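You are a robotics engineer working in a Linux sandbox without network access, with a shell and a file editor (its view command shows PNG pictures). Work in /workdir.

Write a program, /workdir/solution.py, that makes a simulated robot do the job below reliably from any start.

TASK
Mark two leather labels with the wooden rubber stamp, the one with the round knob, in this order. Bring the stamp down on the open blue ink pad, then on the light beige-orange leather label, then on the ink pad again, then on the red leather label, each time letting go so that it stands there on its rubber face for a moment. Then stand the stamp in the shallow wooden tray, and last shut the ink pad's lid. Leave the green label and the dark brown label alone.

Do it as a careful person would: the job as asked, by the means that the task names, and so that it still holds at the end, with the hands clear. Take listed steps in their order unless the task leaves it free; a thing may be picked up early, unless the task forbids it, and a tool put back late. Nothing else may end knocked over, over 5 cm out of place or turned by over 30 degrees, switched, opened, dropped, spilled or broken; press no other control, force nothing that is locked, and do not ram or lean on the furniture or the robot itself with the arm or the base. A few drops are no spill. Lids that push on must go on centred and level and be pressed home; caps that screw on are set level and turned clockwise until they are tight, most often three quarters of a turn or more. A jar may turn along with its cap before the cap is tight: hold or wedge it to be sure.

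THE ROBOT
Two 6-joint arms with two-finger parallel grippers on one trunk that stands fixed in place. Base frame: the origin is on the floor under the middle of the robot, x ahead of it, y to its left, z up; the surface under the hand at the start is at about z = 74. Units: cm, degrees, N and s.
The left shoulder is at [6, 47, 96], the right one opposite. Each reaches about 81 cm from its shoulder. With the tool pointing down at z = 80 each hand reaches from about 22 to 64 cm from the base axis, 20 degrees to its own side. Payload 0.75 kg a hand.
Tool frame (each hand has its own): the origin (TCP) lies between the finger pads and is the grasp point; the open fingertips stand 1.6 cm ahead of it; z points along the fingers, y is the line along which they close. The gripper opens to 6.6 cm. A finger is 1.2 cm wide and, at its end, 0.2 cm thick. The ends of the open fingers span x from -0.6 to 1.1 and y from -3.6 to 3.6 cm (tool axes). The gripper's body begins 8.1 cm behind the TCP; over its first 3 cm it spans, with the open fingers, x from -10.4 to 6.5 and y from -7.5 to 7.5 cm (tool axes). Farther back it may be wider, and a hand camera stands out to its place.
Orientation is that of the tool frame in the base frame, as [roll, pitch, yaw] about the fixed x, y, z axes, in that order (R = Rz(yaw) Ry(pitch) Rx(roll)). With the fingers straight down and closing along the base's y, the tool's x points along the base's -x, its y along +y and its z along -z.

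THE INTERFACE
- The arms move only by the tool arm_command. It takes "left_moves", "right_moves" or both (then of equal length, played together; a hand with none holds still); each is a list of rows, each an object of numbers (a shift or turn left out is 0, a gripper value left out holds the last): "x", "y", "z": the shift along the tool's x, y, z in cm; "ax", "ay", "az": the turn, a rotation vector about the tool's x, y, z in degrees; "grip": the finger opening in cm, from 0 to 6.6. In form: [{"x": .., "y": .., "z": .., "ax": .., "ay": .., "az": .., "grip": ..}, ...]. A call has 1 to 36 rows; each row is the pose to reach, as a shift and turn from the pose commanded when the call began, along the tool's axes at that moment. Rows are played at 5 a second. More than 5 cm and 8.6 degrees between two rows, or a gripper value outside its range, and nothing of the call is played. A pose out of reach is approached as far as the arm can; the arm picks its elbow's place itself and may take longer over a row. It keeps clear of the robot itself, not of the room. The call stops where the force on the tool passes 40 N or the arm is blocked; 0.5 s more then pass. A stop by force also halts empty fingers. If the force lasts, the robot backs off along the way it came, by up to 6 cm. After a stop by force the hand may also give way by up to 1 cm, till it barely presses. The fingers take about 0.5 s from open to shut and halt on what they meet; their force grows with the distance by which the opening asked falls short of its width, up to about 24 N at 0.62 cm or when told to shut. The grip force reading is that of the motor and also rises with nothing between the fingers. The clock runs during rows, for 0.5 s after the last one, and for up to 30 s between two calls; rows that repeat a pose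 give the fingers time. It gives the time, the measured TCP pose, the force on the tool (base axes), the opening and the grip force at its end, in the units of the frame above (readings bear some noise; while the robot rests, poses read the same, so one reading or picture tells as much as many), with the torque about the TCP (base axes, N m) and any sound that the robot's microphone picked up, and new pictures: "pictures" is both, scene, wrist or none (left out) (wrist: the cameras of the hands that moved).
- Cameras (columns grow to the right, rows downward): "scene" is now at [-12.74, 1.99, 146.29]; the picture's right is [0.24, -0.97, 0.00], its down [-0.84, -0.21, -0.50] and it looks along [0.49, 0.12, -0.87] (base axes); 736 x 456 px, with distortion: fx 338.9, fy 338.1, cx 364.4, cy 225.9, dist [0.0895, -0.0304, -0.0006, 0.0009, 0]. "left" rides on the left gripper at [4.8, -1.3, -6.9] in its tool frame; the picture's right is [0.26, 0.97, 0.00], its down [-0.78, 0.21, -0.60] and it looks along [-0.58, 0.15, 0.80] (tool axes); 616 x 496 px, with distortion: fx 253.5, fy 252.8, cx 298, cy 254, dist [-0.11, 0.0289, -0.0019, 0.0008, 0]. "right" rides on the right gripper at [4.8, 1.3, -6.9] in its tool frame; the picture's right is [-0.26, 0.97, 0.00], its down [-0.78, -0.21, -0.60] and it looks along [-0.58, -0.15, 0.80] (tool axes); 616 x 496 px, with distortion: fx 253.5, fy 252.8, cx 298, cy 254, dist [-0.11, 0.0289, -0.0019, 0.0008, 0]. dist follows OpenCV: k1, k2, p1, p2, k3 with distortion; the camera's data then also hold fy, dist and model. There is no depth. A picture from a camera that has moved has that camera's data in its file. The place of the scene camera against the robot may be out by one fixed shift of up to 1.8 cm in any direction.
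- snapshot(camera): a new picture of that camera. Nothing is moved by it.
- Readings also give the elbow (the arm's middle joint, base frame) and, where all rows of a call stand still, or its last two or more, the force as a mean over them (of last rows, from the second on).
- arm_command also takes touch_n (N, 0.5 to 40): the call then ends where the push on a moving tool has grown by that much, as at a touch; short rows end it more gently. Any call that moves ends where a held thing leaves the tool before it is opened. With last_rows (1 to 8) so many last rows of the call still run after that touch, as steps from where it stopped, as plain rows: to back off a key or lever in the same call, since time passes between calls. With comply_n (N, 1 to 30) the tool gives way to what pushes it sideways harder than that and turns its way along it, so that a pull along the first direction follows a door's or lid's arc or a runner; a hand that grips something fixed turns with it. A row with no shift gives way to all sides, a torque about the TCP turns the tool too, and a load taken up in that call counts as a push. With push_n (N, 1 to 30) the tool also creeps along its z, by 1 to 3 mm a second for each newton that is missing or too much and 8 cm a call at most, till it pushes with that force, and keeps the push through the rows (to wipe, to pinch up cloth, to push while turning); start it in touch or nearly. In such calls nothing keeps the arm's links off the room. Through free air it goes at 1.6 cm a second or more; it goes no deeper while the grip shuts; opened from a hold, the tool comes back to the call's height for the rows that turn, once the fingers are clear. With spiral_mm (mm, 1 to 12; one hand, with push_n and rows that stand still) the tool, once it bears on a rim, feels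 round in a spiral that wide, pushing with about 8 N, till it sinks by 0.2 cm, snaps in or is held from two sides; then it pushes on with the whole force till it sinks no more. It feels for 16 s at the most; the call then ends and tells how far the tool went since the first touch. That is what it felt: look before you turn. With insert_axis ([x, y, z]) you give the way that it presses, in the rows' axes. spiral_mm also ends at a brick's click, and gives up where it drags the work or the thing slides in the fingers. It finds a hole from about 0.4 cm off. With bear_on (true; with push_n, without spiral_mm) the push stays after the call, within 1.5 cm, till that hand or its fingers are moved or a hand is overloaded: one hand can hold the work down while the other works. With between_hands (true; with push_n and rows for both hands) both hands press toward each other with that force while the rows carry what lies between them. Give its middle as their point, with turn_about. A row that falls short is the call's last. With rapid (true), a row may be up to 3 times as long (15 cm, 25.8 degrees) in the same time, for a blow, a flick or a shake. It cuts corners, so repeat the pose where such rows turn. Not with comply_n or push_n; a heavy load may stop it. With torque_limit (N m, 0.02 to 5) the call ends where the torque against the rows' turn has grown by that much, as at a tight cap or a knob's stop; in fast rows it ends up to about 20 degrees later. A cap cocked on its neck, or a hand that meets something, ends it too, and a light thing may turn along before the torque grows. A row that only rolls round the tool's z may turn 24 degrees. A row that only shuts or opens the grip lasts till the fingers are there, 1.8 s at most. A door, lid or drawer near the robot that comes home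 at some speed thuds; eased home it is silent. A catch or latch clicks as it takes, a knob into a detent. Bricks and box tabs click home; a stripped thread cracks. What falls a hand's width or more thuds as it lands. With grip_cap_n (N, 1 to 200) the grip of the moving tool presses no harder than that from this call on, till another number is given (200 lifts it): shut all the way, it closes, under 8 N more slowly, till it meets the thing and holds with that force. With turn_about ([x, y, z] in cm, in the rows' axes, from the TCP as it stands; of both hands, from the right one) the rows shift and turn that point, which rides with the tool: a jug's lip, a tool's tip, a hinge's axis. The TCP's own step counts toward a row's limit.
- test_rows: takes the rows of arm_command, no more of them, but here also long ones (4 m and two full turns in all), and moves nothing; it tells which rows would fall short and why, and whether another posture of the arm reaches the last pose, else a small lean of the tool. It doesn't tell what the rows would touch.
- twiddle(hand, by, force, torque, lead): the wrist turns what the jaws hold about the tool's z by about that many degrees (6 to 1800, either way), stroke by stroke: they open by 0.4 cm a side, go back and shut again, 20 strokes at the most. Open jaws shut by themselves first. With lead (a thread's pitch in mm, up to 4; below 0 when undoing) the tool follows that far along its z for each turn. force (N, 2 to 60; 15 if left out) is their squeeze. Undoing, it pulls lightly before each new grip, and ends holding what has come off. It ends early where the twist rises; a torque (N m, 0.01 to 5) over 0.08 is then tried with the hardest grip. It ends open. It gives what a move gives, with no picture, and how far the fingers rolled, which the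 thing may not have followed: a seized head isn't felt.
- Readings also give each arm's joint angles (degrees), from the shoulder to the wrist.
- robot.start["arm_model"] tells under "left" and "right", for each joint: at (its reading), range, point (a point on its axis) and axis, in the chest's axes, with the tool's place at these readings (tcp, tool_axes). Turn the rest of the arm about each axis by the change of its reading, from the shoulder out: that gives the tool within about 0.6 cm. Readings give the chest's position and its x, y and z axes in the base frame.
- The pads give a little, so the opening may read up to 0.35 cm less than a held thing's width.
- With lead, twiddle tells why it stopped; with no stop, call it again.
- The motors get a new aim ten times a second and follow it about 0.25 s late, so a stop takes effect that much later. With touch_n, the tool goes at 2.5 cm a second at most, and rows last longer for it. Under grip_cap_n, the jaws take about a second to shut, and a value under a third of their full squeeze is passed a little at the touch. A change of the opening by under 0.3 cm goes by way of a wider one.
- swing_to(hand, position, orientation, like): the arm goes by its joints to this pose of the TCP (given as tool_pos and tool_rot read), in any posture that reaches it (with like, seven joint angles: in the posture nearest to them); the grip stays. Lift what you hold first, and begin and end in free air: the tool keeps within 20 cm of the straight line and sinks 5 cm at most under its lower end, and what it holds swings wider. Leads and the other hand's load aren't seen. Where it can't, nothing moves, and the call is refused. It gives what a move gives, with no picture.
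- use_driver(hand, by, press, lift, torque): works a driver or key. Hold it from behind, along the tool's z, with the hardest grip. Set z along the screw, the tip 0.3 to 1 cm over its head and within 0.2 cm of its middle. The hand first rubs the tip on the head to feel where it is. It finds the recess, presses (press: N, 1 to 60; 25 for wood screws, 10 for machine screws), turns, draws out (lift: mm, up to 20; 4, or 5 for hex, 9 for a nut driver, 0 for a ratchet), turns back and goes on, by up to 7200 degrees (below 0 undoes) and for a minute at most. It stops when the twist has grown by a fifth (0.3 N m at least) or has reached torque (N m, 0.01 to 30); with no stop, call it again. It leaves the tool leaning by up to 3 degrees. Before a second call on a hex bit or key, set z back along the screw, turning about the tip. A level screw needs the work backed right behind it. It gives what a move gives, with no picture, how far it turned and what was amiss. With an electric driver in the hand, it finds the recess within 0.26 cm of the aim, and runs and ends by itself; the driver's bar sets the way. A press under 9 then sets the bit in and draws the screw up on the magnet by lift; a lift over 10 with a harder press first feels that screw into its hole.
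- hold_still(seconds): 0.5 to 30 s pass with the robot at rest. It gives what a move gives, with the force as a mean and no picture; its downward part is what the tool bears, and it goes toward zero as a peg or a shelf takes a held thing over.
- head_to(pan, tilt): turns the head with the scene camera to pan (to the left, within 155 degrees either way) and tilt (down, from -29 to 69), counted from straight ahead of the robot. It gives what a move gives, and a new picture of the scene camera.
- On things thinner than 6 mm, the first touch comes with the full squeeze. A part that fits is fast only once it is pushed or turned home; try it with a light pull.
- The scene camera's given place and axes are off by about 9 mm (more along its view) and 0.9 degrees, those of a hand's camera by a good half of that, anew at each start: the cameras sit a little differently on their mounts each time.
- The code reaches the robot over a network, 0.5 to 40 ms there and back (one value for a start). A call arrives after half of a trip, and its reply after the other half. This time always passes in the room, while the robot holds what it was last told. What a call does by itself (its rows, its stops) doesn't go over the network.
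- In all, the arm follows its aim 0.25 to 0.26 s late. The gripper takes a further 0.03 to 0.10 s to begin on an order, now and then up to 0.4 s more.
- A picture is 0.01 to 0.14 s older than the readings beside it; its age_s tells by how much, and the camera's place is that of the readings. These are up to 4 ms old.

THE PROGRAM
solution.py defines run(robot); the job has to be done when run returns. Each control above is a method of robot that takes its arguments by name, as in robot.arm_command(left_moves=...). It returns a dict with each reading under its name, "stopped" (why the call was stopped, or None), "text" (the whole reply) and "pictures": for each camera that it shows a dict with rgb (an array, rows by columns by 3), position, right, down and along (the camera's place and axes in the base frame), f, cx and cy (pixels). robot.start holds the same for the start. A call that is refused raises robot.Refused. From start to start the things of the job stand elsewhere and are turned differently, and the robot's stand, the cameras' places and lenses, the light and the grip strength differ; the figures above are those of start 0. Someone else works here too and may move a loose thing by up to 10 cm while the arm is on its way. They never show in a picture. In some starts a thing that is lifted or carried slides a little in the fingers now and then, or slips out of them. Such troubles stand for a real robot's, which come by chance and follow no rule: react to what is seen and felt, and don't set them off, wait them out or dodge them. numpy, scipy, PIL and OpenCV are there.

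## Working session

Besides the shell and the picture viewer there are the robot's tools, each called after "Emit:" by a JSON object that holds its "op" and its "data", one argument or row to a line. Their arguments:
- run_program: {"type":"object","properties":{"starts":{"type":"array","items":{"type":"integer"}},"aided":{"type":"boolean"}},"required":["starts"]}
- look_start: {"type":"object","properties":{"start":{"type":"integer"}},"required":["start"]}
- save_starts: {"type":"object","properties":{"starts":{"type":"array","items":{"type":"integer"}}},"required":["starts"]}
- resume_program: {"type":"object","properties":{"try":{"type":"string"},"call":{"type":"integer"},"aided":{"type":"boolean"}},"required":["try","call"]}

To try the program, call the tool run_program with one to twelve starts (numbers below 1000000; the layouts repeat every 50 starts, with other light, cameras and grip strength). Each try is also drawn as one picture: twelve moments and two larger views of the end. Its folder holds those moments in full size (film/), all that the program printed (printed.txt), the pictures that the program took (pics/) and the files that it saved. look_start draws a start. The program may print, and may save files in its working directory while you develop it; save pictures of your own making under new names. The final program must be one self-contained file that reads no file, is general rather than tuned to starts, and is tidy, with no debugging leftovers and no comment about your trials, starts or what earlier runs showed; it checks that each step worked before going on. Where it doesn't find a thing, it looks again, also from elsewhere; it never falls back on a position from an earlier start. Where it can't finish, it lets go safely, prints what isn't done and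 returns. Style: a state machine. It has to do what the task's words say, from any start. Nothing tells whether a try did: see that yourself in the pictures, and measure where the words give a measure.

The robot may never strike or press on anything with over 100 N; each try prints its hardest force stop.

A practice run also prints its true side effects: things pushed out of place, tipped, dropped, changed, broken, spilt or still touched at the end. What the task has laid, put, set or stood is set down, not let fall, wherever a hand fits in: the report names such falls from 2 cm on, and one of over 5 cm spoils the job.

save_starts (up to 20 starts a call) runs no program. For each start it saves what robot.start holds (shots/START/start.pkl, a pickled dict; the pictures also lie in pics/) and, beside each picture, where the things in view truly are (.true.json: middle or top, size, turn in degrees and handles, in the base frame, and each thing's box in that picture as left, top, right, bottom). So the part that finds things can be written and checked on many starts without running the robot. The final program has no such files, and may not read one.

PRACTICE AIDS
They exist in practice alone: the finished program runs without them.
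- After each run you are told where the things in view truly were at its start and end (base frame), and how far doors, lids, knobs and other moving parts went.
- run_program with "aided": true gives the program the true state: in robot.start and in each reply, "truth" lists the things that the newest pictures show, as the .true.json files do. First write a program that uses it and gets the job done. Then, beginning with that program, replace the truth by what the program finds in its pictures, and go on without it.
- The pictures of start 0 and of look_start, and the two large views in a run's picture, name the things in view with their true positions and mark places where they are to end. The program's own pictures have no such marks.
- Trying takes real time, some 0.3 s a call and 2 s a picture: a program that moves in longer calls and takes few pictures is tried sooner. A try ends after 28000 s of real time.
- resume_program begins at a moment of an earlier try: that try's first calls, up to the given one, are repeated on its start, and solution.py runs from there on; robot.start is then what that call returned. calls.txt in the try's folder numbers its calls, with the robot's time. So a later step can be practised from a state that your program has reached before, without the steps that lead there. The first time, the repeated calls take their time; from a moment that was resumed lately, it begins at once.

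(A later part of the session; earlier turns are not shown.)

View /workdir/view/a.png

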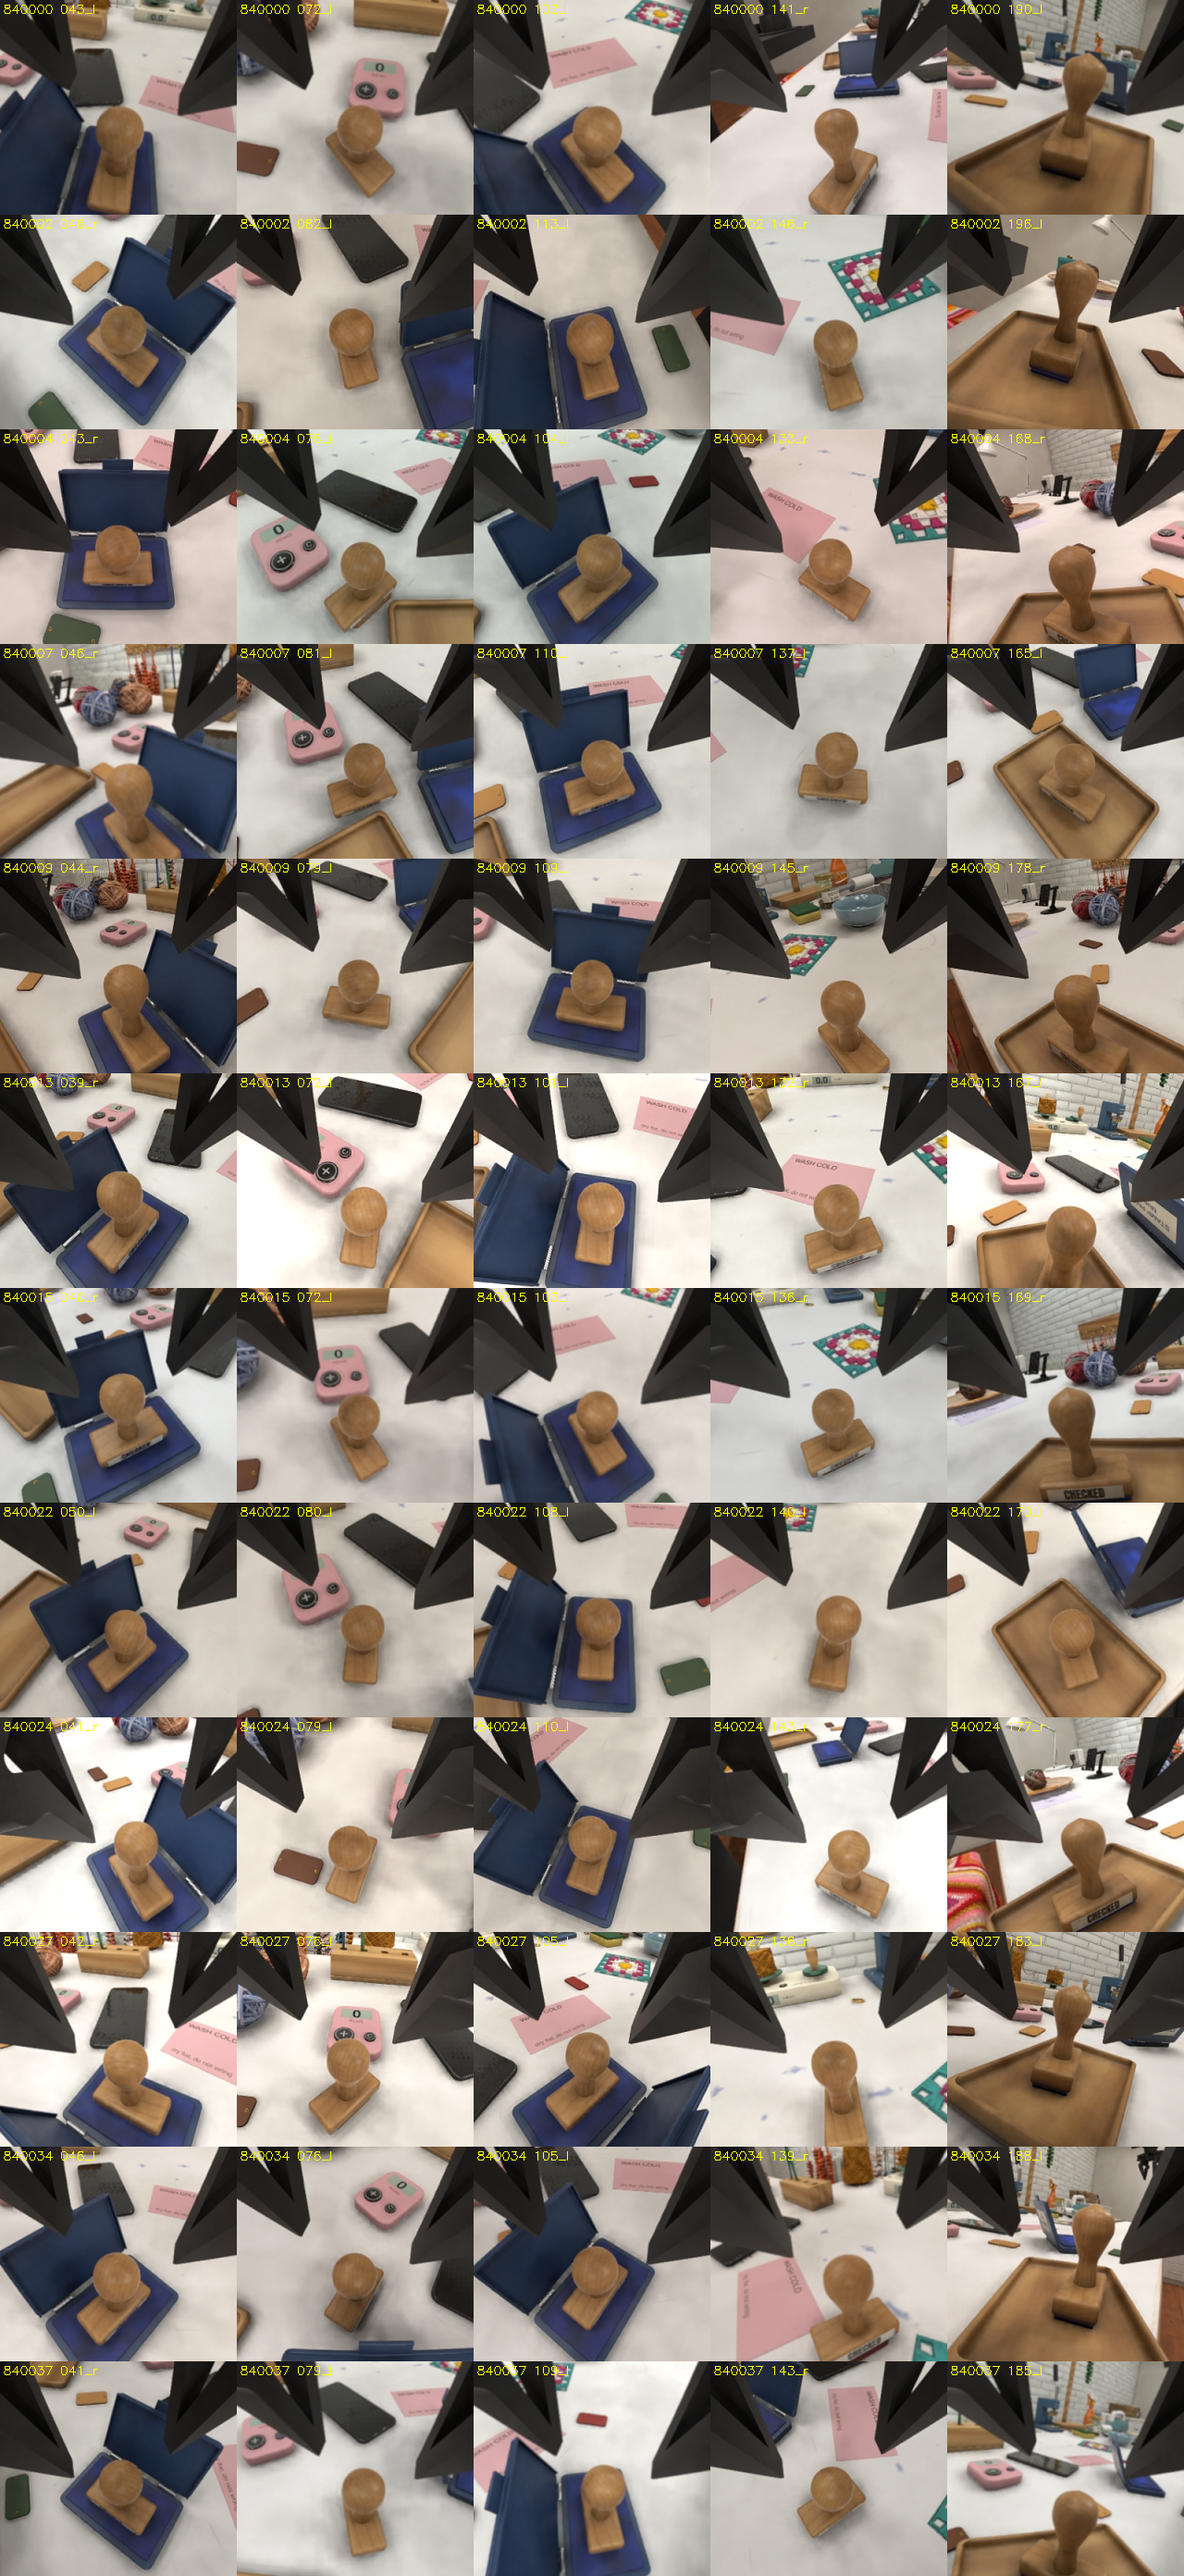

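View /workdir/runs/041_start840034/film.png

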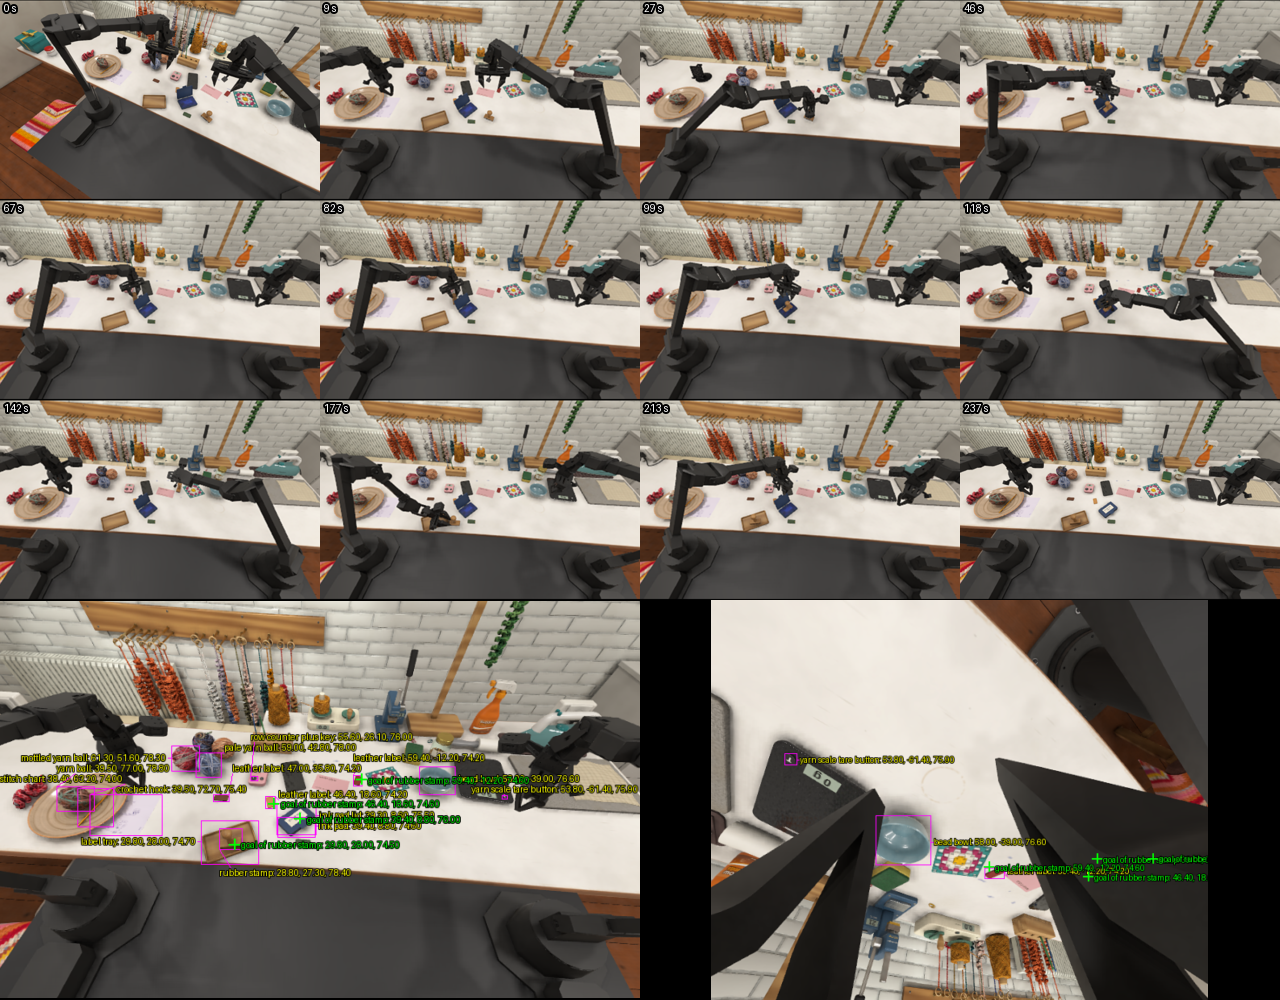

